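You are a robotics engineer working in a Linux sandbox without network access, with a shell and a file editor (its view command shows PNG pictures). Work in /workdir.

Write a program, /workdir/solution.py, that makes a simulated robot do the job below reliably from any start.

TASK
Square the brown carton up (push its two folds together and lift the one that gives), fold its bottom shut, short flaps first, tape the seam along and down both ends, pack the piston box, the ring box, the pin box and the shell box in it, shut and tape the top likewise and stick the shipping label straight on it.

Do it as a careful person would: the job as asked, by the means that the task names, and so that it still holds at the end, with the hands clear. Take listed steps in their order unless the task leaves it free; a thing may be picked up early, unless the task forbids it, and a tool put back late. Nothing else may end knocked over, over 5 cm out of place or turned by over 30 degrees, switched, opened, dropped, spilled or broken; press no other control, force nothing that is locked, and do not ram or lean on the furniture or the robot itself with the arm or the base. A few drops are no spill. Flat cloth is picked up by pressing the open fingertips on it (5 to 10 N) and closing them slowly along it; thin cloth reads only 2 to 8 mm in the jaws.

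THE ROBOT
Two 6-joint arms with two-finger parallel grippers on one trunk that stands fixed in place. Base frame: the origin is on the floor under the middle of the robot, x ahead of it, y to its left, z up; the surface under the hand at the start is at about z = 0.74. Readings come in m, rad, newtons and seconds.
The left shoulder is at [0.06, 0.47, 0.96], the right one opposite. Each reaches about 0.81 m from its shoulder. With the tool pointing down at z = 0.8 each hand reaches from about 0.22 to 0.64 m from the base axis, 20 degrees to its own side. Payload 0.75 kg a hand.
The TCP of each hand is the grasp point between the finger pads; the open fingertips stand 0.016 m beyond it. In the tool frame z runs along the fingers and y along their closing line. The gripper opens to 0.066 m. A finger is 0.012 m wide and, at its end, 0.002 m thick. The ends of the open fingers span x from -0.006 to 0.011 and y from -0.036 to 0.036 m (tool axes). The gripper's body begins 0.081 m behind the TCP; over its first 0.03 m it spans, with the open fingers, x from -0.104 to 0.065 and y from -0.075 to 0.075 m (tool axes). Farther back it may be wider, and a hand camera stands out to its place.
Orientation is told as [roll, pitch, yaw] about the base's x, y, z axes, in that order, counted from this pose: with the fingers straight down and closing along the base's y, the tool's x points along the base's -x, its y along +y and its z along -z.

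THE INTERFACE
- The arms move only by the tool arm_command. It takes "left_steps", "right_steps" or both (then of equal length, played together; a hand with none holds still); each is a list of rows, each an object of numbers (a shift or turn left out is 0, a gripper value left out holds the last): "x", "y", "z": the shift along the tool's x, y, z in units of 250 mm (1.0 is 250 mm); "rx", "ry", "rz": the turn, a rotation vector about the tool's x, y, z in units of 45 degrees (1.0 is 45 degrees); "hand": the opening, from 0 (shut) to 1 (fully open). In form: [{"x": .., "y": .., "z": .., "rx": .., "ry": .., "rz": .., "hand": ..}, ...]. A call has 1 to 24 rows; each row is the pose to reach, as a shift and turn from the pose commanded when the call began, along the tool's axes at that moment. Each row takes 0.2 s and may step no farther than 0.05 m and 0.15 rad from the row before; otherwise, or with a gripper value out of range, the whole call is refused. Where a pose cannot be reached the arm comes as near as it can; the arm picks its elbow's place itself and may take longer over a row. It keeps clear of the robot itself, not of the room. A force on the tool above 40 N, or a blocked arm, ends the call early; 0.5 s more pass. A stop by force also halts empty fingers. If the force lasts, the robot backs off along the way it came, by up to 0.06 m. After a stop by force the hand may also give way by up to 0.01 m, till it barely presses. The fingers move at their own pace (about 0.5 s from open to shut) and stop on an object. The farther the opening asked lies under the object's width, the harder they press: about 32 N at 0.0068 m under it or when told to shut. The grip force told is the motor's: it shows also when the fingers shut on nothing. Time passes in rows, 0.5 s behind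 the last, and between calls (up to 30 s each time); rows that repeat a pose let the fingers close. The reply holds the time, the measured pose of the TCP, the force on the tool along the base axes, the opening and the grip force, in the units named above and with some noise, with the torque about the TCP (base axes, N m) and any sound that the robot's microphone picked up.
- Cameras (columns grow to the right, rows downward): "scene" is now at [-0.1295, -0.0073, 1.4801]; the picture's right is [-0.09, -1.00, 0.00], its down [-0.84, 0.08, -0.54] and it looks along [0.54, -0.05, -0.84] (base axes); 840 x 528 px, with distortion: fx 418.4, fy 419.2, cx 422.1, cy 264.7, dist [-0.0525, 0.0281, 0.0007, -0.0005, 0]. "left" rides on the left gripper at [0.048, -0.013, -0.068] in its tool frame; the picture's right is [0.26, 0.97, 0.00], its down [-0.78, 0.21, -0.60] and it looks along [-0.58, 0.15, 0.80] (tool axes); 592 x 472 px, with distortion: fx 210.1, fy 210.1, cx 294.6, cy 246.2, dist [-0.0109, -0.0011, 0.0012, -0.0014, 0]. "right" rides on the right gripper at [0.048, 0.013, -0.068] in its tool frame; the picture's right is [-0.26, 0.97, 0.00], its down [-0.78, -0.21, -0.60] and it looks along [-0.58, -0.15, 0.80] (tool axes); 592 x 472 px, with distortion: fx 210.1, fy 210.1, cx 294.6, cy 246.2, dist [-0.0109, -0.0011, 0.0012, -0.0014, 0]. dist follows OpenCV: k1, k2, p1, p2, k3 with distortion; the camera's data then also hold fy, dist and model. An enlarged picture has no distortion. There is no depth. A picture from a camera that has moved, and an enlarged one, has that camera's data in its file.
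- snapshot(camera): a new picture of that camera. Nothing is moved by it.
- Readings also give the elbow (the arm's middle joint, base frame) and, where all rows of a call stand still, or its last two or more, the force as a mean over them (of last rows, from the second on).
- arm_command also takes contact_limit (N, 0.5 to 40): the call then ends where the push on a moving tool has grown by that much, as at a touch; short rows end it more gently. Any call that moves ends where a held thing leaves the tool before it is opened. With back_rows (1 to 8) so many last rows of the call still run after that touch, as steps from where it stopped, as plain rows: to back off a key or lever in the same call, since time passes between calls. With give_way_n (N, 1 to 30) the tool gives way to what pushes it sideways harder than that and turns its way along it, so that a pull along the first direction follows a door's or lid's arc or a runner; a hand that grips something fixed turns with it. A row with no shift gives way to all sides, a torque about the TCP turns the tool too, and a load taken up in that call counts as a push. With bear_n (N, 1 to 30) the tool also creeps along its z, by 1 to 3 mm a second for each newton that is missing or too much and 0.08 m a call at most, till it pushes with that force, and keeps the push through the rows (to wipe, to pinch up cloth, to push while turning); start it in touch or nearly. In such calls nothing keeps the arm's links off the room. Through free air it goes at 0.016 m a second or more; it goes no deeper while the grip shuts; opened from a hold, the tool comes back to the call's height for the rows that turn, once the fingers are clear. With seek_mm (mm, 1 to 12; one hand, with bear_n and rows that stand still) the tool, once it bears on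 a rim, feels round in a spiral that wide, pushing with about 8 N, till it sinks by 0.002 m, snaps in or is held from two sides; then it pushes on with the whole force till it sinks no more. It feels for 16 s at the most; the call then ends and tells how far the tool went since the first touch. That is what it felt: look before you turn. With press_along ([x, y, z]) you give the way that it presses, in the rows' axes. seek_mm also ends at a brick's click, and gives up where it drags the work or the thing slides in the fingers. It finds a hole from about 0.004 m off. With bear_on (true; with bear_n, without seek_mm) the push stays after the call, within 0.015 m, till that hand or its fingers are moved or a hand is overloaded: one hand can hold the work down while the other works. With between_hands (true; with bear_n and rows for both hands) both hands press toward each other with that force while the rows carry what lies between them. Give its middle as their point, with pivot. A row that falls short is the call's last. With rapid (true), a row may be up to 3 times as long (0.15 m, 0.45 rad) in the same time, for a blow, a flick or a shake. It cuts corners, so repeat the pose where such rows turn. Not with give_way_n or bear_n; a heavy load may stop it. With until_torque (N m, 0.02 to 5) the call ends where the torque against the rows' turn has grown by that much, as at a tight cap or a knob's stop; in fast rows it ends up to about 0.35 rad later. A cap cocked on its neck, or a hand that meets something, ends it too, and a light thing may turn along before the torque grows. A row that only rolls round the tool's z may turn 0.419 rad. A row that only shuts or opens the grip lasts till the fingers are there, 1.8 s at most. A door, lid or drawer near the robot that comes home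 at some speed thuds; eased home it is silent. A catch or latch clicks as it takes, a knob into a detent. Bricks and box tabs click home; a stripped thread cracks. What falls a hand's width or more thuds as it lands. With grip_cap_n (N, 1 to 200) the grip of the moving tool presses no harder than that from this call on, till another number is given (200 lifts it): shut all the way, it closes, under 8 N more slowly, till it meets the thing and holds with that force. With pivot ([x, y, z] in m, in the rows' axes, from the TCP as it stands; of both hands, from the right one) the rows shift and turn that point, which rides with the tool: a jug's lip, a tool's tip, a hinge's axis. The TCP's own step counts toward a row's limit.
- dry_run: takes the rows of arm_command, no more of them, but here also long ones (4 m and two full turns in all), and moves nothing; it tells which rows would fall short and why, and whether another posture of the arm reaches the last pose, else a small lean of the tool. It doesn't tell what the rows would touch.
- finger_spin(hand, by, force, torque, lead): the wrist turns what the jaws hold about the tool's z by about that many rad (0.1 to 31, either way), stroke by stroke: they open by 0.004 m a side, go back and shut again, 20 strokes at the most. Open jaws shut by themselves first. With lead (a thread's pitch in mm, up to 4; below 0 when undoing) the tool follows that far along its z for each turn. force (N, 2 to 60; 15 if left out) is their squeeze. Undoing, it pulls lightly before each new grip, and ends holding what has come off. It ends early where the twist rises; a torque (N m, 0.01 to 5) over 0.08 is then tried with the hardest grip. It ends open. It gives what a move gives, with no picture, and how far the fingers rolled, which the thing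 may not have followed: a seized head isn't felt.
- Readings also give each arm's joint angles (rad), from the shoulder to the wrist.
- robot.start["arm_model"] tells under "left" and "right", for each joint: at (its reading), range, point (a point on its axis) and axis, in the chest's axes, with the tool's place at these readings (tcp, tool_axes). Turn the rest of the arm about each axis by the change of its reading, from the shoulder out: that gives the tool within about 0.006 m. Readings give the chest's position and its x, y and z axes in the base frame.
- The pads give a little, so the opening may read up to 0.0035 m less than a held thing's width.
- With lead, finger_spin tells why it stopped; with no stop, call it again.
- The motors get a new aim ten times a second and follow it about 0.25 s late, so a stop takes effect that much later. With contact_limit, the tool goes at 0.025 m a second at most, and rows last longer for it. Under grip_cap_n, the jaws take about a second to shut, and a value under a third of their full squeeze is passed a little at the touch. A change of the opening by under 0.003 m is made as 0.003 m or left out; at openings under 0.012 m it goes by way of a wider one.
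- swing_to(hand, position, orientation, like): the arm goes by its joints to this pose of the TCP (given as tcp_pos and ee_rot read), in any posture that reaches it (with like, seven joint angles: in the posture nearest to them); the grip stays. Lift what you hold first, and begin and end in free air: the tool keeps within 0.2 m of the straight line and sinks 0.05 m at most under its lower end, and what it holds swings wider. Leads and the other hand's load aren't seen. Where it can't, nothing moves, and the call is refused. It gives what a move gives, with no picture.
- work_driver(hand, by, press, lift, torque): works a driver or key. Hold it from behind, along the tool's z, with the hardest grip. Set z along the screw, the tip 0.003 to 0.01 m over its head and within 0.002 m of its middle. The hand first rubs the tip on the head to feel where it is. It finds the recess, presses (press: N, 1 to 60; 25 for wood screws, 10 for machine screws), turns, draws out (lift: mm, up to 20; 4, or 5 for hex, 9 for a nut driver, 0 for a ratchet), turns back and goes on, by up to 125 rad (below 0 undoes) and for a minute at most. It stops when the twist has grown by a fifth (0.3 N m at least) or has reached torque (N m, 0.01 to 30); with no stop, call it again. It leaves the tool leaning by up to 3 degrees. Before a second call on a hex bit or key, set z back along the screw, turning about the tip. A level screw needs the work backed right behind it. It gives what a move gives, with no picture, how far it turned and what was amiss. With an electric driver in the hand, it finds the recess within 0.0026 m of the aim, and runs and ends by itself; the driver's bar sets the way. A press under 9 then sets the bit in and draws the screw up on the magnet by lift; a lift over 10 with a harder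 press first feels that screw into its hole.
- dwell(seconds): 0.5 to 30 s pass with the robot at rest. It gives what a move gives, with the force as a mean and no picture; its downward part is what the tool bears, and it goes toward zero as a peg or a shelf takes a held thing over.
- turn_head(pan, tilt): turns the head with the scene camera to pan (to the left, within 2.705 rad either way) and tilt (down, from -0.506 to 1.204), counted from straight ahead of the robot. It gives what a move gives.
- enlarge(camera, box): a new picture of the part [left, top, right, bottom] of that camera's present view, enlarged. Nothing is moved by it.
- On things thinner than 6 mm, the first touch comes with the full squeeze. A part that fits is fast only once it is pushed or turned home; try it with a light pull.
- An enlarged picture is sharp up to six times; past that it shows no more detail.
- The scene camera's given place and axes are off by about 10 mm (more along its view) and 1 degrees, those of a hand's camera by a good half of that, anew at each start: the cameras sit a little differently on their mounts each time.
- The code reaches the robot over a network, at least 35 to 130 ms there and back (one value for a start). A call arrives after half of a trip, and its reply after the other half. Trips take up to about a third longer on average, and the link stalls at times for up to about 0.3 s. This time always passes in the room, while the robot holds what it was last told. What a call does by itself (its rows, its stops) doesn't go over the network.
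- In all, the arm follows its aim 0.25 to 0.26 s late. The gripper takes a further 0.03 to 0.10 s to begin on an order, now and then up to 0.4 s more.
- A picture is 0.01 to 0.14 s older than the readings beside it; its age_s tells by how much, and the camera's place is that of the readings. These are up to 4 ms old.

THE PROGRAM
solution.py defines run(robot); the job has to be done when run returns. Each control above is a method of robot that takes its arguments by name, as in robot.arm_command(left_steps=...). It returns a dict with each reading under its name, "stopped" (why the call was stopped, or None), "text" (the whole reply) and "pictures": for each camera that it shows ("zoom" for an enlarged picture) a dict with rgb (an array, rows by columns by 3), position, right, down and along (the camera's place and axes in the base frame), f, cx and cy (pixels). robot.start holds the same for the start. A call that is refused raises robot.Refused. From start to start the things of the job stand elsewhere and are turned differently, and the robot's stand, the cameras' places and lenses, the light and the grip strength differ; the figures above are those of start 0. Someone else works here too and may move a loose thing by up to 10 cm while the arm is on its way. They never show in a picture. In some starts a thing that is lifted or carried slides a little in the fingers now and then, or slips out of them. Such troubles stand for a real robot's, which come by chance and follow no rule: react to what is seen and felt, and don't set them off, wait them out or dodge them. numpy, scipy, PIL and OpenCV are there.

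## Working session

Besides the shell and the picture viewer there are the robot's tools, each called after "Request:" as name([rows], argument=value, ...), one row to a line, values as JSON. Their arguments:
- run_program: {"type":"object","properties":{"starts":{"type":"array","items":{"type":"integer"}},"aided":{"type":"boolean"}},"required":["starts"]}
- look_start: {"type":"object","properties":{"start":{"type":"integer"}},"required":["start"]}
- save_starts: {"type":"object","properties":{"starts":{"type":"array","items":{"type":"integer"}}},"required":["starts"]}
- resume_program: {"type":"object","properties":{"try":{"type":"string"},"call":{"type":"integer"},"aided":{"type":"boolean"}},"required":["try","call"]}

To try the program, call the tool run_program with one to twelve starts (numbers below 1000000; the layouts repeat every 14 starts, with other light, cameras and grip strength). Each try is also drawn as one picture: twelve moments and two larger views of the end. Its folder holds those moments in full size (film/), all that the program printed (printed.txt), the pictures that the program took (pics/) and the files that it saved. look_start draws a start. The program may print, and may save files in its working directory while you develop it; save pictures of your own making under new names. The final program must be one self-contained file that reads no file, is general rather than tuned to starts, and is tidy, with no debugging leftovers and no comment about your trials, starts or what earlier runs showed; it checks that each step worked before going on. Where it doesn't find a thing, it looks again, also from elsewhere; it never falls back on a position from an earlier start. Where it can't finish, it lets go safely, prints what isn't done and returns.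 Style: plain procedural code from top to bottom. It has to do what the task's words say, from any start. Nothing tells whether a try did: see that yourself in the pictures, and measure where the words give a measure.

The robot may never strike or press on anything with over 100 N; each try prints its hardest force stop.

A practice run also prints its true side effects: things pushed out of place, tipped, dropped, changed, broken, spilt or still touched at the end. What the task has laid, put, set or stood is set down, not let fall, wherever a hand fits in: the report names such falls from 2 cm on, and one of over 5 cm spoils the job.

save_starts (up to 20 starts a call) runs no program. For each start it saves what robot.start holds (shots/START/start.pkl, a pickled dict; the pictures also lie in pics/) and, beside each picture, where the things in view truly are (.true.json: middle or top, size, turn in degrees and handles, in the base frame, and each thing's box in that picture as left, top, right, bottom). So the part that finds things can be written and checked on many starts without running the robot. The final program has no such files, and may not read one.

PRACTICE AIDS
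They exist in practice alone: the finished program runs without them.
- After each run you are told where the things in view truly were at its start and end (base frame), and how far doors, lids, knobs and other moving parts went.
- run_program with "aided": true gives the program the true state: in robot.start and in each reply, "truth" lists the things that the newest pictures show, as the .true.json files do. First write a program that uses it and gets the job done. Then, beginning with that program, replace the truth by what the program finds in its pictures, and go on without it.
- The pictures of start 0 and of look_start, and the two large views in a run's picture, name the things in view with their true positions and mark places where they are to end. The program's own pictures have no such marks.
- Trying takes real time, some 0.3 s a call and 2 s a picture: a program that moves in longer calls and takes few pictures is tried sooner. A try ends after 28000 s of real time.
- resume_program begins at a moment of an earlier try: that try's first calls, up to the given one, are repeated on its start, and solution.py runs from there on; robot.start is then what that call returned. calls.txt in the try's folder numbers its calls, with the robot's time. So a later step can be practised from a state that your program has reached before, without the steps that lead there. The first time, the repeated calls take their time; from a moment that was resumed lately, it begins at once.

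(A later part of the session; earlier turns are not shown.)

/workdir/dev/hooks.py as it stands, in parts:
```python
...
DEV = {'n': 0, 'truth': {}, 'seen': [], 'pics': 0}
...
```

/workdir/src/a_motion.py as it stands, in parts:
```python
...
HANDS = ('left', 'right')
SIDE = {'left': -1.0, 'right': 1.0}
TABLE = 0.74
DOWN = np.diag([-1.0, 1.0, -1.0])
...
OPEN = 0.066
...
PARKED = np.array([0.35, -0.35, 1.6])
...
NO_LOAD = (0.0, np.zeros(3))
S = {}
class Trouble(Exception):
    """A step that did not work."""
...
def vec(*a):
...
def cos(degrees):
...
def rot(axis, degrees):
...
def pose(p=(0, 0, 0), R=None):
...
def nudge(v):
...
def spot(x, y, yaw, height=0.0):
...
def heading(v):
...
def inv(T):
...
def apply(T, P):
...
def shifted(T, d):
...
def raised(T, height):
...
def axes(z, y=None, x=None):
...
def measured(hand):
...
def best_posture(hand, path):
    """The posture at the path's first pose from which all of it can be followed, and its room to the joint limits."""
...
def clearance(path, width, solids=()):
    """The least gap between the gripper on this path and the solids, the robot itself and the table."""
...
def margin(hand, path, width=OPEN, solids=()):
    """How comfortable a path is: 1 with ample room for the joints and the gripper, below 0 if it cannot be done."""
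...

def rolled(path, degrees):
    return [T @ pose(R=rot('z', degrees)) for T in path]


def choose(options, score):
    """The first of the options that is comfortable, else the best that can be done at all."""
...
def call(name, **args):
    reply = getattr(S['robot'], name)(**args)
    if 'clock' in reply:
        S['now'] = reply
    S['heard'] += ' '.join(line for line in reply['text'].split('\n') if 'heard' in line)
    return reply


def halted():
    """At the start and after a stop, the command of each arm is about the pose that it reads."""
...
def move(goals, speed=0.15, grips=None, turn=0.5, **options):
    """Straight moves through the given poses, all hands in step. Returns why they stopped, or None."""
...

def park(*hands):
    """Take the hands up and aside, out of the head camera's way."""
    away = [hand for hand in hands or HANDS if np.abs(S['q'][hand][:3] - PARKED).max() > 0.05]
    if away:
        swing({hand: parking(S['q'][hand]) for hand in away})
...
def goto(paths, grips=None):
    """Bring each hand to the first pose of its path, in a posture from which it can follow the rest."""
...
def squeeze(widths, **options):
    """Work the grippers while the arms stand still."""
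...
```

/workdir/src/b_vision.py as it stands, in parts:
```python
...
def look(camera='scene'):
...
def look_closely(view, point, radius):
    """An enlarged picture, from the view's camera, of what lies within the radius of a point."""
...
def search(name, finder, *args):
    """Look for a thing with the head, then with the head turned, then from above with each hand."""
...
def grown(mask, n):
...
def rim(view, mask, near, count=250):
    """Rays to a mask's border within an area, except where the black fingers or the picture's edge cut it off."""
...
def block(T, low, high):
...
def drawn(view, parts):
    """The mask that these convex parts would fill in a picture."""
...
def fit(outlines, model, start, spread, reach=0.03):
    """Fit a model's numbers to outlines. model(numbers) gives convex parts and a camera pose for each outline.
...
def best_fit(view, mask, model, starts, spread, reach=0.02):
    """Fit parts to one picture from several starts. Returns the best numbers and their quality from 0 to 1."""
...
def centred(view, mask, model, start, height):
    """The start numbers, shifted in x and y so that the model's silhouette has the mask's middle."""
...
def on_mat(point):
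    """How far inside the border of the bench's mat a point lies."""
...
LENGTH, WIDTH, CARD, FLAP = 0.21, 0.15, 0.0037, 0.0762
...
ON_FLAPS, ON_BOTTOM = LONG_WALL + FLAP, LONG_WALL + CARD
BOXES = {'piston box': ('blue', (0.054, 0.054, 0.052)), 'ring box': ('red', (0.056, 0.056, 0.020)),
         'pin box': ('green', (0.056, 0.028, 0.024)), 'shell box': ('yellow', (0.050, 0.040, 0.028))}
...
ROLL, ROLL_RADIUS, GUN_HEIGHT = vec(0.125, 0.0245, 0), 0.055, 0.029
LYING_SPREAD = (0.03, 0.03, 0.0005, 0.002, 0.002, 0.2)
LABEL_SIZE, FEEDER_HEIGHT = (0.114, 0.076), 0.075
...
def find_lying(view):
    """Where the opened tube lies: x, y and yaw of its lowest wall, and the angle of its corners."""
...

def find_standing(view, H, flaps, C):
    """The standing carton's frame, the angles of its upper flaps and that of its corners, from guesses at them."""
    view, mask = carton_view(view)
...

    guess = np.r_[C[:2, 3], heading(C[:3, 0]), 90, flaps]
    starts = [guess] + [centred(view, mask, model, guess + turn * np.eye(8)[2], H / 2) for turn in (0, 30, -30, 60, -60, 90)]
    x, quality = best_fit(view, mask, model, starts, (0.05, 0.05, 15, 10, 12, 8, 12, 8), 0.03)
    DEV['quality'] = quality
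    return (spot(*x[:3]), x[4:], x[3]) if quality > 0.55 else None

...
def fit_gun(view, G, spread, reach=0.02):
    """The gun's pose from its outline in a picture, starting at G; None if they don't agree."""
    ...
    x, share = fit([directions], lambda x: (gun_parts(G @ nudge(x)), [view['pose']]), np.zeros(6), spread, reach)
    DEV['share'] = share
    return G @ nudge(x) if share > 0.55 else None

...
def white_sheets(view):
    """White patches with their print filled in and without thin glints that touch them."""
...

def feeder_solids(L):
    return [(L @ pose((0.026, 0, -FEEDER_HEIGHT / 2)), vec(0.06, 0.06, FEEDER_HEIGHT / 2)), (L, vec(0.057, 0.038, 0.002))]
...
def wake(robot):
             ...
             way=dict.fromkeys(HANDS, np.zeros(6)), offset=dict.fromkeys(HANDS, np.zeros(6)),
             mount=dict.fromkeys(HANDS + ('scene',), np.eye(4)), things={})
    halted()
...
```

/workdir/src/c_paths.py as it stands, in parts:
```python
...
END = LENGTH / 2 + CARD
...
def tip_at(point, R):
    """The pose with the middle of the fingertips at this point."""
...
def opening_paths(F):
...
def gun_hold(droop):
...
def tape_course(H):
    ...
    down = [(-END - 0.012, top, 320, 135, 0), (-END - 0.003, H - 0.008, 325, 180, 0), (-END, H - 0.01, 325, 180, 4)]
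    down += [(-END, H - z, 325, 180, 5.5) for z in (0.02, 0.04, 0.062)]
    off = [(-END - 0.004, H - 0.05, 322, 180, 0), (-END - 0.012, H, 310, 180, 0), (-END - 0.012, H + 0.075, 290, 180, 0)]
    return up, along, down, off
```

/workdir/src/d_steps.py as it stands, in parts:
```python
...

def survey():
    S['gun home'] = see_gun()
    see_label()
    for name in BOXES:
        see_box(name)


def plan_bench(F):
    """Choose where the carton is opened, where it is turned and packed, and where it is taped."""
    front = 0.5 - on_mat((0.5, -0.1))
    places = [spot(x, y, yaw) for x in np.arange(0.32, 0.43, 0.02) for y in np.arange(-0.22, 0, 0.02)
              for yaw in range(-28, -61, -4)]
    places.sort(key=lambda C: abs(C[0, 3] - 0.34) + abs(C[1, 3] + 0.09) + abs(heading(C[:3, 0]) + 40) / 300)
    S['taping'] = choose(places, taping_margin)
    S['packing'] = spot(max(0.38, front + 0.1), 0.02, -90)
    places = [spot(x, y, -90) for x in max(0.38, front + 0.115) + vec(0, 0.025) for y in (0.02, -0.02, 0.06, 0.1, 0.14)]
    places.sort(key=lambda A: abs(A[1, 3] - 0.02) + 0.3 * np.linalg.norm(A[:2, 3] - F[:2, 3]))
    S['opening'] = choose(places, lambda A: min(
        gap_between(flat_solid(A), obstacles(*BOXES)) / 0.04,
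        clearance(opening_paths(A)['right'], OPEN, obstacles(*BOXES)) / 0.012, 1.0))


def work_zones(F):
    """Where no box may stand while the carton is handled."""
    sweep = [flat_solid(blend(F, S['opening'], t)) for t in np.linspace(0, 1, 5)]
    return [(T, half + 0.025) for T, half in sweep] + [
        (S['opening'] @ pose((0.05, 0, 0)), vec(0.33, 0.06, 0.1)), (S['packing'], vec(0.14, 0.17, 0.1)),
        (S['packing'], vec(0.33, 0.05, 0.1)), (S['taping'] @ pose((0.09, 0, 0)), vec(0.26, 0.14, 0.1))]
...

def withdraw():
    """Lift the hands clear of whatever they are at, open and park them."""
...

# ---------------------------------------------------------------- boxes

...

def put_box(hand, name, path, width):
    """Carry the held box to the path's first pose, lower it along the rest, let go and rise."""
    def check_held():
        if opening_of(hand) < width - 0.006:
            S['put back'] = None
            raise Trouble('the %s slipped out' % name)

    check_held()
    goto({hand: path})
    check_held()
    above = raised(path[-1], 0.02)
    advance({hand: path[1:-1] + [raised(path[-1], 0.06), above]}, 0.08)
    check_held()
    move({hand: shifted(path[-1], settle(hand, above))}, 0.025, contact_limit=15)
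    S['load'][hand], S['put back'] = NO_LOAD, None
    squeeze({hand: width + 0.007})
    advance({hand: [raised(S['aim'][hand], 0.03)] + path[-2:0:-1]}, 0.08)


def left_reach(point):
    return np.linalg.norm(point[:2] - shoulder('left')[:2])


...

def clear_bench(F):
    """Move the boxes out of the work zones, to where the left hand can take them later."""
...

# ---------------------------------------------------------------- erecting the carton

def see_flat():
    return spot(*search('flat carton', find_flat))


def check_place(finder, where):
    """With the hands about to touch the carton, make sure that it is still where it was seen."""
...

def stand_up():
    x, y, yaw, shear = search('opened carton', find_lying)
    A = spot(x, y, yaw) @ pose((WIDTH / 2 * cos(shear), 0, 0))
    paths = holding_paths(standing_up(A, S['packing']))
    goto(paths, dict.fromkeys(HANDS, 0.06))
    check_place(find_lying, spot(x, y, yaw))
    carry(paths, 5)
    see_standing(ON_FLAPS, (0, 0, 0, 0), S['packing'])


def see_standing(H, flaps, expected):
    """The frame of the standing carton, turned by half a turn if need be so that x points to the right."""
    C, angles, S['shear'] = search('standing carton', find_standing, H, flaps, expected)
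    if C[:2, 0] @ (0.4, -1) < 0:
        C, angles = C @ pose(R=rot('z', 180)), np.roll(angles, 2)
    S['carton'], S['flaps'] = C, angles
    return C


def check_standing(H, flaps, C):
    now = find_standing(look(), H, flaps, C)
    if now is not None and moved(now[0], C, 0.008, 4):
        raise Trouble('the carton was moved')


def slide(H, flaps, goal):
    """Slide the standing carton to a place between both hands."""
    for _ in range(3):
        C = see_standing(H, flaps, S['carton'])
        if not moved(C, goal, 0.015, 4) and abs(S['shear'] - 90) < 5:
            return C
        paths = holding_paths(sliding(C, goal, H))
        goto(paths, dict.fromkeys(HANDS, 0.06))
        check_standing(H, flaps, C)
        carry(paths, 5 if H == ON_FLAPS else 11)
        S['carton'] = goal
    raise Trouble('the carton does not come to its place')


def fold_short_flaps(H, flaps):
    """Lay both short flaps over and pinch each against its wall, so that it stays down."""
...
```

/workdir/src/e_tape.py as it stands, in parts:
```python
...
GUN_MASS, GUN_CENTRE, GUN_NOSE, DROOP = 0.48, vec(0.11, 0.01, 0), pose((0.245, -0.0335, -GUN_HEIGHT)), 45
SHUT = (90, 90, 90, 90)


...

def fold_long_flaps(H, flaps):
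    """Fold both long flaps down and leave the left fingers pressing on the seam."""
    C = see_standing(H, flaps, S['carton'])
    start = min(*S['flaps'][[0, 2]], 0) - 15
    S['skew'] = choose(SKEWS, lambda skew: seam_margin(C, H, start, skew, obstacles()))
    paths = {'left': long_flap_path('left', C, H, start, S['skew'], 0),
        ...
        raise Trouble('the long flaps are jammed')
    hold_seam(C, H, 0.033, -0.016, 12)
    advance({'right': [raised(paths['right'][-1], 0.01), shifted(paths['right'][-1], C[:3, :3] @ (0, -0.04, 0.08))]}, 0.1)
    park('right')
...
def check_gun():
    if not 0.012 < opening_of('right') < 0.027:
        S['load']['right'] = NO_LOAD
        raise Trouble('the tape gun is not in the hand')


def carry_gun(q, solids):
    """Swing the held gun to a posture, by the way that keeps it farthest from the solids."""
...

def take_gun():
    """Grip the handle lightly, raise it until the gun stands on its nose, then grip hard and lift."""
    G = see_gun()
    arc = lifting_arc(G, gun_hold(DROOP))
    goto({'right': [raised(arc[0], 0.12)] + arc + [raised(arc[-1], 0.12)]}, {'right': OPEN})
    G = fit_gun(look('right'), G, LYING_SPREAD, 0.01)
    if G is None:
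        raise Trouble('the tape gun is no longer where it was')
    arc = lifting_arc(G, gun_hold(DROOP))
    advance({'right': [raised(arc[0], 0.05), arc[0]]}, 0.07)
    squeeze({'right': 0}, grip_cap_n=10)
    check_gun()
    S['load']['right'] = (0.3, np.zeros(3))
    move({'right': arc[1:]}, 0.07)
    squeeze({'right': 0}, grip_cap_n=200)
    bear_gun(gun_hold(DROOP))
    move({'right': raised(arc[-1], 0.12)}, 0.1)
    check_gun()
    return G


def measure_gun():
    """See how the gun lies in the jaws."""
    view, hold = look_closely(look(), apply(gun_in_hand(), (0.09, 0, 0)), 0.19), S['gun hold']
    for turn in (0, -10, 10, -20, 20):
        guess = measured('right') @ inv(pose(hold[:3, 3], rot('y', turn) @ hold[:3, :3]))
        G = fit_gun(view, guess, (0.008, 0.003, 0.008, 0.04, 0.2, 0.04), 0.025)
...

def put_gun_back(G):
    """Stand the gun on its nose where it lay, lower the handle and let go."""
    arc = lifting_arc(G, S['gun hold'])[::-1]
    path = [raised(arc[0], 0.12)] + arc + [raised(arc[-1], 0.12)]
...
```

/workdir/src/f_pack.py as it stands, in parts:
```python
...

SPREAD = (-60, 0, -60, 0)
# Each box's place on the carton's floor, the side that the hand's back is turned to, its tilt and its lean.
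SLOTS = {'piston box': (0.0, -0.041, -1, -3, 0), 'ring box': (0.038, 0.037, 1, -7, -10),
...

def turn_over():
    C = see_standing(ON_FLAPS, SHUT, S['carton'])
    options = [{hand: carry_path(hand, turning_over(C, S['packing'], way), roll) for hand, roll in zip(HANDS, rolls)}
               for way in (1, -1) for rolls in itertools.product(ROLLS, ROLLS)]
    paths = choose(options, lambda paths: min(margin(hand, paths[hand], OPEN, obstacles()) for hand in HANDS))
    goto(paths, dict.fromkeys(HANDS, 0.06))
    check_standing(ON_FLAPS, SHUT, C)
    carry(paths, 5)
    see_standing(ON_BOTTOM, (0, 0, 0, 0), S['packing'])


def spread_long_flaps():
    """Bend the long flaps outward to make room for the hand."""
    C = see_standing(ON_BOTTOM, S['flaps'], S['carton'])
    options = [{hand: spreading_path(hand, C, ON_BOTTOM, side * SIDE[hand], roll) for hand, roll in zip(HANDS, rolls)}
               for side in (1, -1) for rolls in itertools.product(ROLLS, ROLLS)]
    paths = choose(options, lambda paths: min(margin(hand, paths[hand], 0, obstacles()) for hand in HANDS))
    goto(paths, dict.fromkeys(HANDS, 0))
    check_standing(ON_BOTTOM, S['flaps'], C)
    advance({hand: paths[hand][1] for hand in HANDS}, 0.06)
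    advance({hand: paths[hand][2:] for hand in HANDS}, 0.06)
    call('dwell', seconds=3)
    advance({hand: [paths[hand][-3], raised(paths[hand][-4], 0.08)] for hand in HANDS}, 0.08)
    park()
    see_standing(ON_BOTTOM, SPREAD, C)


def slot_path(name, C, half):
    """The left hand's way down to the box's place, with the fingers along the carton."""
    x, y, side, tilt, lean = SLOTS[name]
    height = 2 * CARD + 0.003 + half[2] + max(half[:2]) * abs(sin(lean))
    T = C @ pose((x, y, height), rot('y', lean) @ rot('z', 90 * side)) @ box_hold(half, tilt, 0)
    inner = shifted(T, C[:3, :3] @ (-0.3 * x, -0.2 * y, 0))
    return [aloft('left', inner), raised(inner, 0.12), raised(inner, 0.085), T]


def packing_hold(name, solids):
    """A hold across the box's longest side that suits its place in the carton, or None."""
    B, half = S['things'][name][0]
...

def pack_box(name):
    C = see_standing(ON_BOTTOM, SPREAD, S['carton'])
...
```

View /workdir/m1.png

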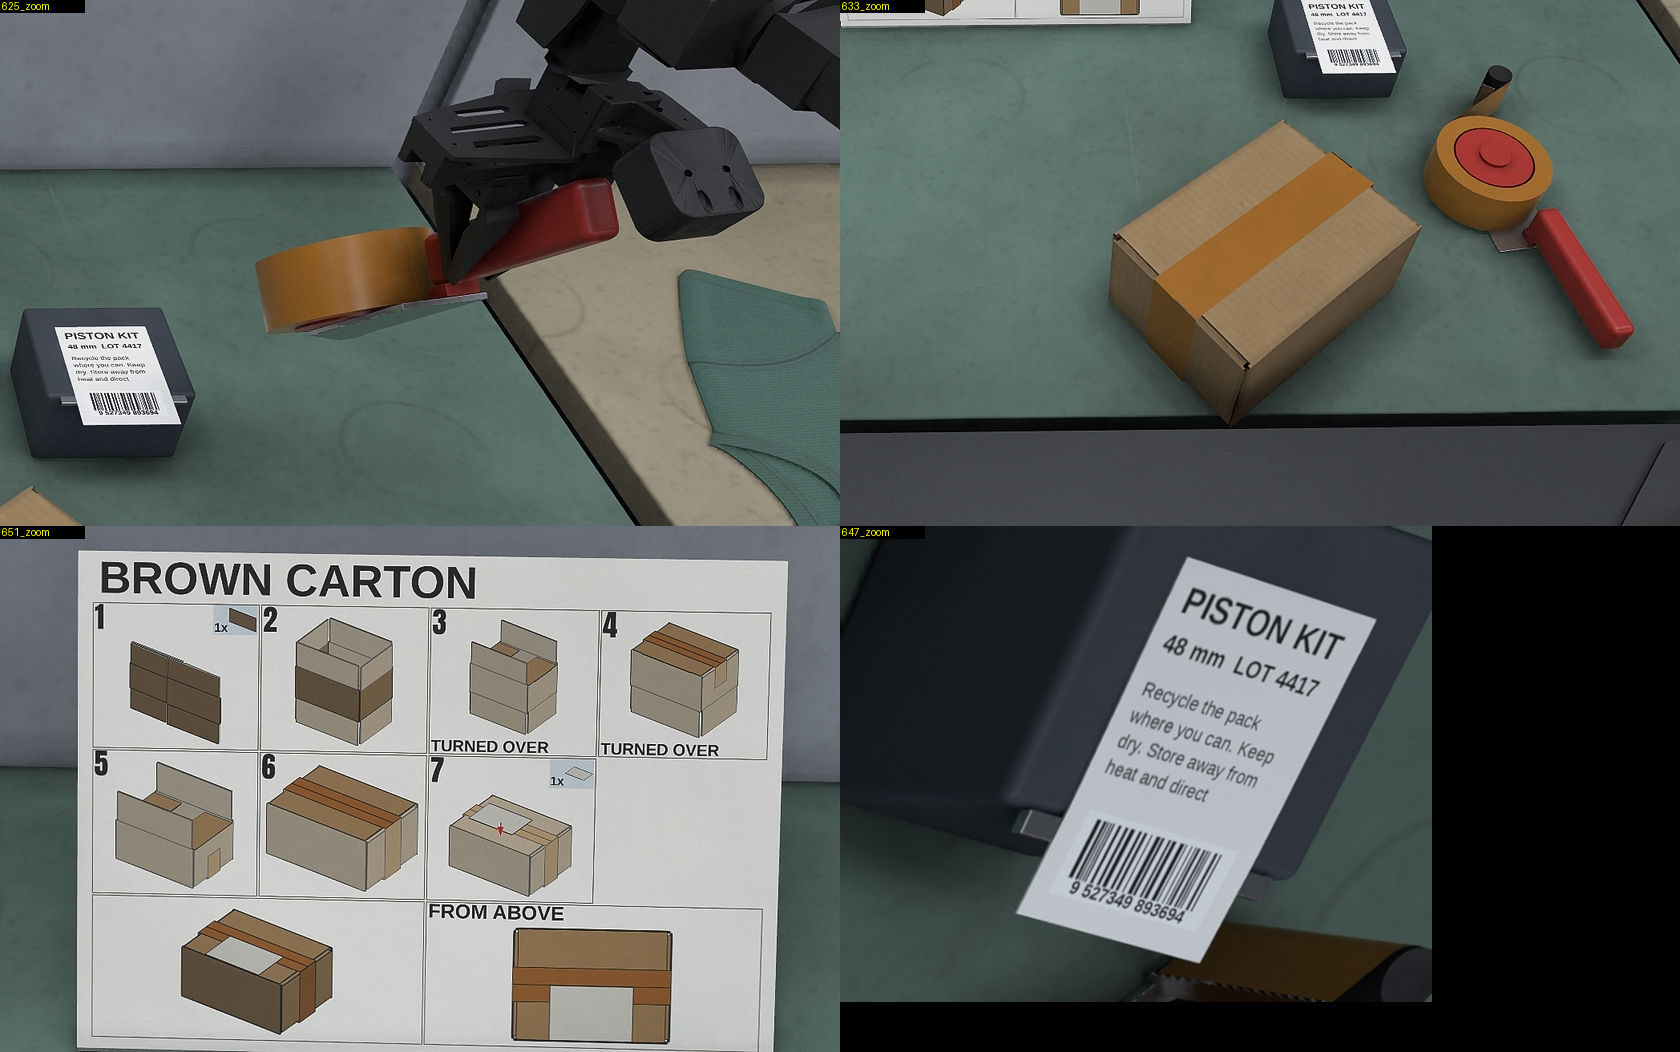

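```bash
cd /workdir; cp -r src /tmp/src_bak1; python3 - <<'EOF'
import re
def sub(f, a, b, n=1):
    s=open(f).read(); assert s.count(a)>=1, (f,a); 
    if n==1: assert s.count(a)==1,(f,a,s.count(a))
    open(f,'w').write(s.replace(a,b))
A,B,C,D,E,F,G=['src/%s.py'%n for n in 'a_motion b_vision c_paths d_steps e_tape f_pack g_label'.split()]
sub(A,'''def rolled(path, degrees):
    return [T @ pose(R=rot('z', degrees)) for T in path]


''','')
sub(A,'''    reply = getattr(S['robot'], name)(**args)
''','''    try:
        reply = getattr(S['robot'], name)(**args)
    except S['robot'].Refused as refusal:
        halted()
        raise Trouble('%s was refused: %s' % (name, refusal)) from refusal
''')
sub(A,'''def park(*hands):
    """Take the hands up and aside, out of the head camera's way."""
    away = [hand for hand in hands or HANDS if np.abs(S['q'][hand][:3] - PARKED).max() > 0.05]
''','''def parked(hand):
    return np.abs(S['q'][hand][:3] - PARKED).max() < 0.05


def park(*hands):
    """Take the hands up and aside, out of the head camera's way."""
    away = [hand for hand in hands or HANDS if not parked(hand)]
''')
sub(B,"    DEV['share'] = share\n","")
sub(B,'''def find_standing(view, H, flaps, C):
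    """The standing carton's frame, the angles of its upper flaps and that of its corners, from guesses at them."""''','''def find_standing(view, H, C, guesses):
    """The standing carton's frame, the angles of its upper flaps and that of its corners, from guesses at them."""''')
sub(B,'''    guess = np.r_[C[:2, 3], heading(C[:3, 0]), 90, flaps]
    starts = [guess] + [centred(view, mask, model, guess + turn * np.eye(8)[2], H / 2) for turn in (0, 30, -30, 60, -60, 90)]
    x, quality = best_fit(view, mask, model, starts, (0.05, 0.05, 15, 10, 12, 8, 12, 8), 0.03)
    DEV['quality'] = quality
''','''    starts = [np.r_[C[:2, 3], heading(C[:3, 0]), 90, flaps] for flaps in guesses]
    starts = starts[:1] + [centred(view, mask, model, start + turn * np.eye(8)[2], H / 2)
                           for turn in (0, 30, -30, 60, -60, 90) for start in starts]
    x, quality = best_fit(view, mask, model, starts, (0.05, 0.05, 15, 10, 12, 8, 12, 8), 0.03)
''')
sub(B,'''             mount=dict.fromkeys(HANDS + ('scene',), np.eye(4)), things={})''','''             mount=dict.fromkeys(HANDS + ('scene',), np.eye(4)), things={}, held=None, dropped=set())''')
sub(B,'''def feeder_solids(L):''','''def hanging_parts(L, droop):
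    """The label as it hangs in a curve from its -x end."""
    parts, T = [], L @ pose((-LABEL_SIZE[0] / 2, 0, 0))
    for bend in (0.7, 0.35, 0.15):
        T = T @ pose(R=rot('y', bend * droop))
        parts.append(block(T, (0, -LABEL_SIZE[1] / 2, 0), (LABEL_SIZE[0] / 3, LABEL_SIZE[1] / 2, 0.0002)))
        T = T @ pose((LABEL_SIZE[0] / 3, 0, 0))
    return parts


def fit_label(view, L, droop):
    """The pose of the label and how far it droops, from its outline and guesses at both; None if it isn't there."""
    near = grown(drawn(view, hanging_parts(L, droop)), 5)
    sheets = [sheet for sheet in white_sheets(view) if (sheet & near).sum() > 0.3 * near.sum()]
    if not sheets:
        return None
    directions = rim(view, sheets[0], sheets[0])
    x, share = fit([directions], lambda x: (hanging_parts(L @ nudge(x), x[6]), [view['pose']]), (0, 0, 0, 0, 0, 0, droop),
                   (0.01, 0.01, 0.0005, 0.01, 0.001, 0.2, 6), 0.015)
    return (L @ nudge(x), x[6]) if share > 0.7 else None


def feeder_solids(L):''')
sub(C,'''    down += [(-END, H - z, 325, 180, 5.5) for z in (0.02, 0.04, 0.062)]
    off = [(-END - 0.004, H - 0.05, 322, 180, 0),''','''    down += [(-END, H - z, 325, 180, 5.5) for z in (0.02, 0.04, 0.062 if H == ON_FLAPS else 0.054)]
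    off = [(-END - 0.004, H - 0.046, 322, 180, 0),''')
EOF
grep -n "see_standing\|check_standing\|put back\|find_standing" src/*.py
```

```text
src/b_vision.py:324:def find_standing(view, H, C, guesses):
src/d_steps.py:216:    S['put back'] = (put_box, hand, name, path, width)
src/d_steps.py:224:            S['put back'] = None
src/d_steps.py:234:    S['load'][hand], S['put back'] = NO_LOAD, None
src/d_steps.py:376:    see_standing(ON_FLAPS, (0, 0, 0, 0), S['packing'])
src/d_steps.py:379:def see_standing(H, flaps, expected):
src/d_steps.py:381:    C, angles, S['shear'] = search('standing carton', find_standing, H, flaps, expected)
src/d_steps.py:388:def check_standing(H, flaps, C):
src/d_steps.py:389:    now = find_standing(look(), H, flaps, C)
src/d_steps.py:397:        C = see_standing(H, flaps, S['carton'])
src/d_steps.py:402:        check_standing(H, flaps, C)
src/d_steps.py:410:    C = see_standing(H, flaps, S['carton'])
src/d_steps.py:413:    check_standing(H, flaps, C)
src/e_tape.py:20:    C = see_standing(H, flaps, S['carton'])
src/e_tape.py:28:    check_standing(H, flaps, C)
src/e_tape.py:37:    see_standing(H, SHUT, C)
src/f_pack.py:12:    C = see_standing(ON_FLAPS, SHUT, S['carton'])
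src/f_pack.py:17:    check_standing(ON_FLAPS, SHUT, C)
src/f_pack.py:19:    see_standing(ON_BOTTOM, (0, 0, 0, 0), S['packing'])
src/f_pack.py:24:    C = see_standing(ON_BOTTOM, S['flaps'], S['carton'])
src/f_pack.py:29:    check_standing(ON_BOTTOM, S['flaps'], C)
src/f_pack.py:35:    see_standing(ON_BOTTOM, SPREAD, C)
src/f_pack.py:61:    C = see_standing(ON_BOTTOM, SPREAD, S['carton'])
src/f_pack.py:71:    check_standing(ON_BOTTOM, SPREAD, C)
```

```bash
cd /workdir; python3 - <<'EOF'
def sub(f, a, b, n=1):
    s=open(f).read(); assert s.count(a)>=1, (f,a); 
    if n==1: assert s.count(a)==1,(f,a,s.count(a))
    open(f,'w').write(s.replace(a,b))
def between(f,a,b,new):
    s=open(f).read(); i=s.index(a); j=s.index(b,i) if b else len(s); open(f,'w').write(s[:i]+new+s[j:])
A,B,C,D,E,F,G=['src/%s.py'%n for n in 'a_motion b_vision c_paths d_steps e_tape f_pack g_label'.split()]

between(D,'def survey():','def work_zones','''def survey():
    S['gun home'] = see_gun()
    see_label()
    for name in BOXES:
        see_box(name)


def taping_place():
    places = [spot(x, y, yaw) for x in np.arange(0.32, 0.43, 0.02) for y in np.arange(-0.22, 0, 0.02)
              for yaw in range(-28, -61, -4)]
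    places.sort(key=lambda C: abs(C[0, 3] - 0.34) + abs(C[1, 3] + 0.09) + abs(heading(C[:3, 0]) + 40) / 300)
    return choose(places, taping_margin)


def plan_bench(F):
    """Choose where the carton is opened, where it is turned and packed, and where it is taped."""
    front = 0.5 - on_mat((0.5, -0.1))
    S['taping'] = taping_place()
    S['packing'] = spot(max(0.38, front + 0.1), 0.02, -90)
    places = [spot(x, y, -90) for x in max(0.38, front + 0.115) + vec(0, 0.025) for y in (0.02, -0.02, 0.06, 0.1, 0.14)]
    places.sort(key=lambda A: abs(A[1, 3] - 0.02) + 0.3 * np.linalg.norm(A[:2, 3] - F[:2, 3]))
    S['opening'] = choose(places, lambda A: min(
        gap_between(flat_solid(A), obstacles(*BOXES)) / 0.04,
        clearance(opening_paths(A)['right'], OPEN, obstacles(*BOXES)) / 0.012, 1.0))


''')
between(D,'def withdraw():','# ---------------------------------------------------------------- boxes','''def way_out(hand):
    """Back along the fingers and up, as far as the arm can follow."""
    T = measured(hand)
    back, rise = shifted(T, -0.025 * T[:3, 2]), np.clip(TABLE + 0.27 - T[2, 3], 0.04, 0.2)
    for path in ([back, raised(back, rise)], [back, raised(back, rise / 2)], [raised(T, rise / 2)], [back]):
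        q, room = best_posture(hand, [T] + path)
        if room > -0.02 and q[4] * S['q'][hand][4] > 0:
            return path
    return [T]


def withdraw():
    """Lift the hands clear of whatever they are at, put back what they hold and park them."""
    ways = {hand: way_out(hand) for hand in HANDS if not parked(hand)}
    if ways:
        move(ways, 0.08)
    if S['held']:
        S['held'][1](*S['held'][2:])
    S['load'] = dict.fromkeys(HANDS, NO_LOAD)
    park()


def persist(step, *args):
    """Do a step, and do it again from a fresh look if it did not work."""
    for attempt in range(4):
        try:
            if attempt:
                withdraw()
            return step(*args)
        except Trouble as trouble:
            print('%s: %s' % (step.__name__.replace('_', ' '), trouble))
    raise Trouble('%s failed four times' % step.__name__.replace('_', ' '))


def lose(hand, name):
    S['load'][hand], S['held'] = NO_LOAD, None
    S['dropped'].add(name)
    raise Trouble('the %s slipped out' % name)


''')
sub(D,"    S['put back'] = (put_box, hand, name, path, width)\n","    S['held'] = (hand, put_box, hand, name, path, width)\n")
between(D,'def put_box(','def left_reach','''def put_box(hand, name, path, width):
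    """Carry the held box to the path's first pose, lower it along the rest until it rests, let go and rise."""
    def check_held():
        if opening_of(hand) < width - 0.006:
            lose(hand, name)

    check_held()
    goto({hand: path})
    check_held()
    above = raised(path[-1], 0.02)
    advance({hand: path[1:-1] + [raised(path[-1], 0.06)]}, 0.08)
    check_held()
    if all(move({hand: above}, 0.025, contact_limit=15) for _ in range(2)):
        print('the %s rests on something' % name)
    else:
        move({hand: shifted(path[-1], settle(hand, above))}, 0.025, contact_limit=15)
    S['load'][hand], S['held'] = NO_LOAD, None
    squeeze({hand: width + 0.007})
    advance({hand: [raised(S['aim'][hand], 0.03)] + path[-2:0:-1]}, 0.08)


''')
between(D,'def clear_bench(F):','# ---------------------------------------------------------------- erecting','''def clear_bench():
    """Move the boxes out of the work zones, to where the left hand can take them later."""
    survey()
    F = see_flat()
    plan_bench(F)
    zones = work_zones(F)
    for _ in range(10):
        names = [name for name in BOXES if in_the_way(name, zones)]
        if not names:
            return
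        nearest = min(names, key=lambda name: left_reach(S['things'][name][0][0][:3, 3]))
        persist(shift_box, nearest, zones, [flat_solid(F)])
    raise Trouble('there is no room for the boxes')


''')
between(D,'def stand_up():',None,'''def stand_up():
    """Tip the lying tube up on its top flaps, so that its bottom faces upward."""
    S.update(rim=ON_FLAPS, flaps=UPRIGHT, carton=S['packing'])
    if find_lying(look()) is not None or not stands(ON_FLAPS, UPRIGHT):
        x, y, yaw, shear = search('opened carton', find_lying)
        A = spot(x, y, yaw) @ pose((WIDTH / 2 * cos(shear), 0, 0))
        paths = holding_paths(standing_up(A, S['packing']))
        goto(paths, dict.fromkeys(HANDS, 0.06))
        check_place(find_lying, spot(x, y, yaw))
        carry(paths, 5)
        see_standing()


def stands(H, flaps):
    return find_standing(look(), H, S['carton'], [flaps]) is not None


def see_standing():
    """The frame of the standing carton, turned by half a turn if need be so that x points to the right."""
    C, angles, S['shear'] = (find_standing(look(), S['rim'], S['carton'], [S['flaps']])
                             or search('standing carton', find_standing, S['rim'], S['carton'], FLAP_STATES))
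    if C[:2, 0] @ (0.4, -1) < 0:
        C, angles = C @ pose(R=rot('z', 180)), np.roll(angles, 2)
    S['carton'], S['long flaps'] = C, angles[[0, 2]]
    return C


def check_standing():
    """With the hands about to touch the carton, make sure that it still stands where it was seen."""
    now = find_standing(look(), S['rim'], S['carton'], [S['flaps']])
    if now is not None and moved(now[0], S['carton'], 0.008, 4):
        raise Trouble('the carton was moved')


def slide(goal):
    """Slide the standing carton to a place between both hands."""
    for _ in range(3):
        C = see_standing()
        if not moved(C, goal, 0.015, 4) and abs(S['shear'] - 90) < 5:
            return C
        paths = holding_paths(sliding(C, goal, S['rim']))
        goto(paths, dict.fromkeys(HANDS, 0.06))
        check_standing()
        carry(paths, 5 if S['rim'] == ON_FLAPS else 11)
        S['carton'] = goal
    raise Trouble('the carton does not come to its place')


def fold_short_flaps():
    """Lay both short flaps over and pinch each against its wall, so that it stays down."""
    C = see_standing()
    if moved(C, S['packing'], 0.04, 12) or abs(S['shear'] - 90) > 8:
        C = slide(S['packing'])
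    paths = {hand: best_path(hand, [short_flap_path(hand, C, S['rim'], roll) for roll in ROLLS]) for hand in HANDS}
    goto(paths, dict.fromkeys(HANDS, OPEN))
    check_standing()
    advance({hand: paths[hand][1:] for hand in HANDS}, 0.06)
    squeeze(dict.fromkeys(HANDS, 0.014))
    call('dwell', seconds=2)
    pinched = all(opening_of(hand) < 0.02 for hand in HANDS)
    squeeze(dict.fromkeys(HANDS, OPEN))
    advance({hand: [paths[hand][-2], raised(paths[hand][-2], 0.12)] for hand in HANDS}, 0.06)
    park()
    S['flaps'] = (S['flaps'][0], 95, S['flaps'][2], 95)
    if not pinched:
        raise Trouble('a short flap was not pinched')
''')
sub(D,'''# ---------------------------------------------------------------- erecting the carton

''','''# ---------------------------------------------------------------- erecting the carton

UPRIGHT, SPREAD, SHUT = (0, 0, 0, 0), (-60, 0, -60, 0), (90, 90, 90, 90)
FLAP_STATES = (UPRIGHT, SPREAD, SHUT, (0, 95, 0, 95), (-60, 95, -60, 95), (45, 95, 45, 95))


''')

sub(E,"SHUT = (90, 90, 90, 90)\n","")
sub(E,'''def fold_long_flaps(H, flaps):
    """Fold both long flaps down and leave the left fingers pressing on the seam."""
    C = see_standing(H, flaps, S['carton'])
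    start = min(*S['flaps'][[0, 2]], 0) - 15
''','''def fold_long_flaps(C, H):
    """Fold both long flaps down and leave the left fingers pressing on the seam."""
    start = min(*S['long flaps'], 0) - 15
''')
sub(E,"    check_standing(H, flaps, C)\n","    check_standing()\n")
sub(E,'''    hold_seam(C, H, 0.033, -0.016, 12)
''','''    S['flaps'] = SHUT
    hold_seam(C, H, 0.033, -0.016, 12)
''')
sub(E,'''    see_standing(H, SHUT, C)
    if min(S['flaps'][[0, 2]]) < 75:
        raise Trouble('a long flap sprang open')
    return C
''','''    see_standing()
    if min(S['long flaps']) < 75:
        raise Trouble('a long flap sprang open')
''')
sub(E,'''        S['load']['right'] = NO_LOAD
        raise Trouble('the tape gun is not in the hand')
''','''        lose('right', 'tape gun')
''')
between(E,'def take_gun():','def measure_gun','''def take_gun():
    """Grip the handle lightly, raise it until the gun stands on its nose, then grip hard and lift."""
    G = see_gun()
    if 'tape gun' not in S['dropped']:
        S['gun home'] = G
    arc = lifting_arc(G, gun_hold(DROOP))
    goto({'right': [raised(arc[0], 0.12)] + arc + [raised(arc[-1], 0.12)]}, {'right': OPEN})
    G = fit_gun(look('right'), G, LYING_SPREAD, 0.01)
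    if G is None:
        raise Trouble('the tape gun is no longer where it was')
    arc = lifting_arc(G, gun_hold(DROOP))
    advance({'right': [raised(arc[0], 0.05), arc[0]]}, 0.07)
    squeeze({'right': 0}, grip_cap_n=10)
    if not 0.012 < opening_of('right') < 0.027:
        squeeze({'right': OPEN}, grip_cap_n=200)
        raise Trouble('the grip missed the tape gun')
    S['load']['right'] = (0.3, np.zeros(3))
    move({'right': arc[1:]}, 0.07)
    squeeze({'right': 0}, grip_cap_n=200)
    bear_gun(gun_hold(DROOP))
    S['held'] = ('right', put_gun_back)
    move({'right': raised(arc[-1], 0.12)}, 0.1)
    check_gun()


''')
sub(E,'''def put_gun_back(G):
    """Stand the gun on its nose where it lay, lower the handle and let go."""
''','''def put_gun_back():
    """Stand the gun on its nose where it lay, lower the handle and let go."""
    G = S['gun home']
''')
sub(E,'''    S['load']['right'] = NO_LOAD
    squeeze({'right': 0.05}, grip_cap_n=200)
    advance({'right': raised(arc[-1], 0.12)}, 0.1)
    park('right')
''','''    S['load']['right'], S['held'] = NO_LOAD, None
    squeeze({'right': 0.05}, grip_cap_n=200)
    advance({'right': raised(arc[-1], 0.12)}, 0.1)
    park('right')


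def tidy_gun():
    """Make sure that the gun lies where it belongs."""
    G = see_gun()
    if np.linalg.norm((inv(G) @ S['gun home'] - np.eye(4)) @ (*ROLL, 1)) > 0.025 or G[:3, 0] @ S['gun home'][:3, 0] < cos(12):
        S['dropped'].add('tape gun')
        take_gun()
        put_gun_back()
        return tidy_gun()
    return S['dropped'].discard('tape gun')


def shows_tape(view, C, spots, half):
    """Whether the picture shows tape rather than bare card at each of these spots of the carton."""
    patches = [drawn(view, [block(C @ pose(point), -half, half)]) for point in spots]
    return all((patch & view['orange']).sum() > (patch & view['brown'] & ~view['orange']).sum() for patch in patches)


def check_tape():
    """Look at the seam from above and at each end with the hand on its side."""
    C, H = see_standing(), S['rim']
    seam = [(x, 0, H + CARD) for x in np.linspace(-0.09, 0.09, 10)]
    if not shows_tape(look_closely(look(), apply(C, seam[4]), 0.13), C, seam, vec(0.008, 0.014, 0)):
        raise Trouble('the tape does not cover the seam')
    paths = {hand: best_path(hand, [[raised(T, 0.08), T] for T in (
        end_hold(hand, raised(C, H), tilt, 0.065, roll) for tilt in (55, 70) for roll in ROLLS)]) for hand in HANDS}
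    goto(paths, dict.fromkeys(HANDS, OPEN))
    advance({hand: paths[hand][1] for hand in HANDS}, 0.12)
    ends = [shows_tape(look(hand), C, [(SIDE[hand] * END, 0, H - z) for z in (0.012, 0.025, 0.038)], vec(0, 0.014, 0.005))
            for hand in HANDS]
    advance({hand: paths[hand][0] for hand in HANDS}, 0.12)
    park()
    if not all(ends):
        raise Trouble('the tape does not run down both ends')


def shut_and_tape():
    """Fold the short flaps, then the long ones, and tape the seam."""
    if S['flaps'] != SHUT:
        fold_short_flaps()
    see_gun()
    see_label()
    if taping_margin(S['taping']) < 0.3:
        S['taping'] = taping_place()
    fold_long_flaps(slide(S['taping']), S['rim'])
    take_gun()
    check_standing()
    lay_tape(S['carton'], S['rim'])
    persist(lambda: S['held'] and put_gun_back())
    check_tape()
''')

sub(F,"SPREAD = (-60, 0, -60, 0)\n","")
between(F,'def turn_over():','def slot_path','''def turn_over():
    """Roll the carton over between the hands, so that it stands on its taped bottom."""
    if S['rim'] == ON_BOTTOM and not stands(ON_BOTTOM, UPRIGHT):
        S.update(rim=ON_FLAPS, flaps=SHUT)
    if S['rim'] == ON_FLAPS:
        C = slide(S['packing'])
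        options = [{hand: carry_path(hand, turning_over(C, S['packing'], way), roll) for hand, roll in zip(HANDS, rolls)}
                   for way in (1, -1) for rolls in itertools.product(ROLLS, ROLLS)]
        paths = choose(options, lambda paths: min(margin(hand, paths[hand], OPEN, obstacles()) for hand in HANDS))
        goto(paths, dict.fromkeys(HANDS, 0.06))
        check_standing()
        S.update(rim=ON_BOTTOM, flaps=UPRIGHT)
        carry(paths, 5)
    see_standing()


def spread_long_flaps():
    """Bend the long flaps outward to make room for the hand."""
    C = see_standing()
    if moved(C, S['packing'], 0.025, 8):
        C = slide(S['packing'])
    options = [{hand: spreading_path(hand, C, ON_BOTTOM, side * SIDE[hand], roll) for hand, roll in zip(HANDS, rolls)}
               for side in (1, -1) for rolls in itertools.product(ROLLS, ROLLS)]
    paths = choose(options, lambda paths: min(margin(hand, paths[hand], 0, obstacles()) for hand in HANDS))
    goto(paths, dict.fromkeys(HANDS, 0))
    check_standing()
    advance({hand: paths[hand][1] for hand in HANDS}, 0.06)
    advance({hand: paths[hand][2:] for hand in HANDS}, 0.06)
    call('dwell', seconds=3)
    advance({hand: [paths[hand][-3], raised(paths[hand][-4], 0.08)] for hand in HANDS}, 0.08)
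    park()
    S['flaps'] = SPREAD
    see_standing()
    if max(S['long flaps']) > -40:
        raise Trouble('a long flap did not stay open')


''')
between(F,'def pack_box(name):',None,'''def lies_inside(name, C):
    """Look into the carton from above with the left hand."""
    goto({'left': slot_path(name, C, vec(*BOXES[name][1]) / 2)[:2]}, {'left': OPEN})
    inside = shows_inside(look('left'), name, C)
    park()
    return inside


def pack_box(name):
    C = see_standing()
    if name in S['dropped'] and lies_inside(name, C):
        del S['things'][name]
        return
    if moved(C, S['packing'], 0.03, 10):
        C = slide(S['packing'])
    carton = (raised(C, ON_FLAPS / 2), vec(END, WIDTH / 2 + FLAP, ON_FLAPS / 2))
    see_box(name)
    if packing_hold(name, obstacles(name) + [carton]) is None:
        shift_box(name, [(carton[0], carton[1] + 0.05)], [carton])
    hold = packing_hold(name, obstacles(name) + [carton])
    if hold is None:
        raise Trouble('the left hand cannot take the %s' % name)
    path = slot_path(name, C, S['things'][name][0][1])
    pick_box('left', name, *hold)
    check_standing()
    put_box('left', name, path, hold[1])
    if not shows_inside(look('left'), name, C):
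        lose('left', name)
    advance({'left': path[0]}, 0.15)
    park()
    del S['things'][name]
''')

between(G,'BITE = ',None,'''BITE, LABEL_JAWS = 0.014, 0.028


def label_hold(tilt, skew, roll):
    """The tool in the label's frame: one finger over its overhanging end and one under it."""
    R = rot('y', tilt) @ rot('z', skew) @ axes((1, 0, 0), y=(0, 0, 1)) @ rot('z', roll)
    return tip_at(vec(BITE - LABEL_SIZE[0] / 2, 0, 0), R)


def drawing_path(L, hold):
    """Down before the feeder, in to the label's end, and back and up with it."""
    return [L @ shifted(hold, (x, 0, z)) for x, z in (
        (-0.05, 0.12), (-0.04, 0.002), (0, 0.002), (-0.03, 0.01), (-0.07, 0.035), (-0.09, 0.14))]


def label_place(C):
    """Where the label belongs: along the farther top flap, with its x toward the left hand."""
    return C @ pose((0, 0.033, ON_BOTTOM + CARD), rot('z', 180))


def laying_path(C, hold):
    """The hanging end of the label touches down first; the hand then sinks and draws back so that it lies flat."""
    return [label_place(C) @ shifted(hold, (x, 0, z)) for x, z in (
        (0.013, 0.13), (0.013, 0.066), (0.013, 0.047), (0.006, 0.032), (0.002, 0.02), (0.001, 0.012))]


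def smoother(C, x, z, roll):
    """The left fingertips over the label's middle line."""
    return label_place(C) @ tip_at(vec(x, 0, z + 0.003), rot('y', 40) @ rot('z', roll) @ DOWN)


def take_label():
    """Pinch the end of the label that stands out of the feeder and draw it off."""
    C, L = slide(S['packing']), see_label()
    solids = obstacles() + [standing_solid(C, ON_BOTTOM)]
    options = [(tilt, skew, roll) for tilt in (15, 25, 35, 45) for skew in (0, 20, -20, 35, -35) for roll in ROLLS]
    tilt, skew, roll = choose(options, lambda option: min(
        margin('right', drawing_path(L, label_hold(*option)), LABEL_JAWS, solids),
        2 * margin('right', laying_path(C, label_hold(15, *option[1:])), 0, solids)))
    goto({'right': drawing_path(L, label_hold(tilt, skew, roll))}, {'right': LABEL_JAWS})
    seen = fit_label(look('right'), L, 0)
    if seen is None:
        raise Trouble('the label is no longer where it was')
    path = drawing_path(seen[0], label_hold(tilt, skew, roll))
    advance({'right': path[1]}, 0.08)
    advance({'right': shifted(path[2], settle('right', path[1]))}, 0.04)
    settle('right', path[2])
    squeeze({'right': 0})
    S['label hold'] = label_hold(15, skew, roll)
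    advance({'right': path[3:]}, 0.06)


def dab(C, places, roll):
    """Press the label down at each of these places along it, and keep pressing at the last."""
    for x in places:
        advance({'left': [raised(measured('left'), 0.008), smoother(C, x, 0.01, roll), smoother(C, x, 0.002, roll),
                          pushing('left', smoother(C, x, 0, roll), vec(0, 0, -5))]}, 0.05)


def lay_label():
    """See how the label hangs in the jaws, lay it on the carton and press it down while the jaws let go."""
    if S['label hold'] is None:
        take_label()
    C, hold = see_standing(), S['label hold']
    roll = choose(ROLLS, lambda roll: margin('left', [smoother(C, x, 0, roll) for x in (0.05, -0.05)], 0))
    goto({'right': laying_path(C, hold)})
    check_standing()
    advance({'right': laying_path(C, hold)[1]}, 0.06)
    L = measured('right') @ inv(hold)
    seen = fit_label(look_closely(look(), L[:3, 3], 0.11), L, 30)
    if seen is None:
        S['label hold'] = None
        raise Trouble('the label is not in the hand')
    hold = inv(seen[0]) @ measured('right')
    path = laying_path(C, hold)
    advance({'right': path[1]}, 0.03)
    shift = settle('right', path[1])
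    advance({'right': [shifted(T, shift) for T in path[2:]]}, 0.03)
    goto({'left': [smoother(C, x, z, roll) for x, z in ((0.048, 0.06), (0.048, 0), (-0.048, 0))]}, {'left': 0})
    dab(C, (0.048, 0.029, 0.01), roll)
    squeeze({'right': 0.012})
    S['label hold'] = None
    move({'right': [label_place(C) @ shifted(hold, (x, 0, z)) for x, z in ((-0.012, 0.012), (-0.035, 0.014), (-0.07, 0.06))]}, 0.03)
    park('right')
    dab(C, (-0.01, -0.029, -0.048), roll)
    advance({'left': smoother(C, -0.048, 0.06, roll)}, 0.06)
    park()


def check_label():
    place = label_place(see_standing())
    seen = fit_label(look_closely(look(), place[:3, 3], 0.11), place, 0)
    if seen is None or moved(seen[0], place, 0.02, 5) or abs(seen[1]) > 6:
        raise Trouble('the label does not lie flat and straight on the carton')
''')
open('src/h_run.py','w').write('''

# ---------------------------------------------------------------- the job

def let_go():
    """Put back what the hands hold; what cannot be put back is lowered until it rests."""
    try:
        persist(withdraw)
    except Trouble:
        pass
    hand = S['held'][0] if S['held'] else 'right'
    if S['held'] or S['label hold'] is not None:
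        T = measured(hand)
        move({hand: raised(T, TABLE + 0.02 - T[2, 3])}, 0.025, contact_limit=12)
        squeeze({hand: OPEN})
        S['held'] = None
        withdraw()


def run(robot):
    steps = [('find the carton', calibrate), ('make room', clear_bench), ('square the carton up', square_up),
             ('stand it on its top', stand_up), ('shut and tape the bottom', shut_and_tape),
             ('put the tape gun down', tidy_gun), ('turn the carton over', turn_over), ('open its top', spread_long_flaps)]
    steps += [('pack the ' + name, pack_box, name) for name in BOXES]
    steps += [('shut and tape the top', shut_and_tape), ('put the tape gun back', tidy_gun),
              ('stick the label on', lay_label), ('check the label', check_label)]
    wake(robot)
    try:
        while steps:
            persist(*steps[0][1:])
            steps.pop(0)
        print('The carton is packed, taped and labelled.')
    except Trouble:
        print('Not done: %s.' % ', '.join(step[0] for step in steps))
        try:
            let_go()
        except Trouble as trouble:
            print('Letting go: %s' % trouble)
''')
sub(B,"things={}, held=None, dropped=set())","things={}, held=None, dropped=set())\n    S['label hold'] = None")
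EOF
cat dev/e2.py; cat dev/cam.py | tail -15
```

```text
def run(robot):
    begin(robot)
    rng = np.random.default_rng(1)
    move({h: shifted(S['aim'][h], (0, -SIDE[h] * 0.1, 0.05)) for h in HANDS})
    q = {h: solve(h, S['aim'][h], 1) for h in HANDS}
    lo = vec(0.0, -0.5, 0.6, -1.6, 0.35, -2); hi = vec(1.2, 1.15, 2.3, 1.6, 1.8, 2)
    for i in range(70):
        to = {}
        for h in HANDS:
            while True:
                c = q[h] + rng.normal(size=6) * rng.choice([0.05, 0.2, 0.4])
                Ts = [forward(h, q[h] + (c - q[h]) * t) for t in (0.5, 1)]
                if np.all(c > lo) and np.all(c < hi) and all(T[2, 3] > 0.9 and -SIDE[h] * T[1, 3] > 0.17 and 0.27 < T[0, 3] < 0.62 and T[2, 2] < -0.3 for T in Ts): break
            to[h] = c
        n = max(2, int(max(np.abs(to[h] - q[h]).sum() for h in HANDS) / 0.07) + 1)
        n = min(n, 48)
        play({h: [forward(h, q[h] + (to[h] - q[h]) * (k + 1) / n) for k in range(n)] for h in HANDS})
        q = to
        if i % 10 == 0: call('dwell', seconds=2)
    if grid:
        for x in np.arange(np.ceil(x0/grid)*grid,x1,grid):
            r=int((x1-x)/res);im[r:r+1,::3]=(255,255,0);cv2.putText(im,'%.2f'%x,(0,r),0,0.35,(255,255,0))
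        for y in np.arange(np.ceil(y0/grid)*grid,y1,grid):
            c=int((y1-y)/res);im[::3,c:c+1]=(255,255,0);cv2.putText(im,'%.2f'%y,(c,10),0,0.35,(255,255,0))
    return im
import pickle
def log(run):
    f=open(f'/workdir/runs/{run}/log.pkl','rb');L={}
    while True:
        try: e=pickle.load(f);L[e[0]]=e
        except EOFError: return L
def reading(L,n):
    while 'clock' not in L[n][3]: n-=1
    return L[n][3]
```

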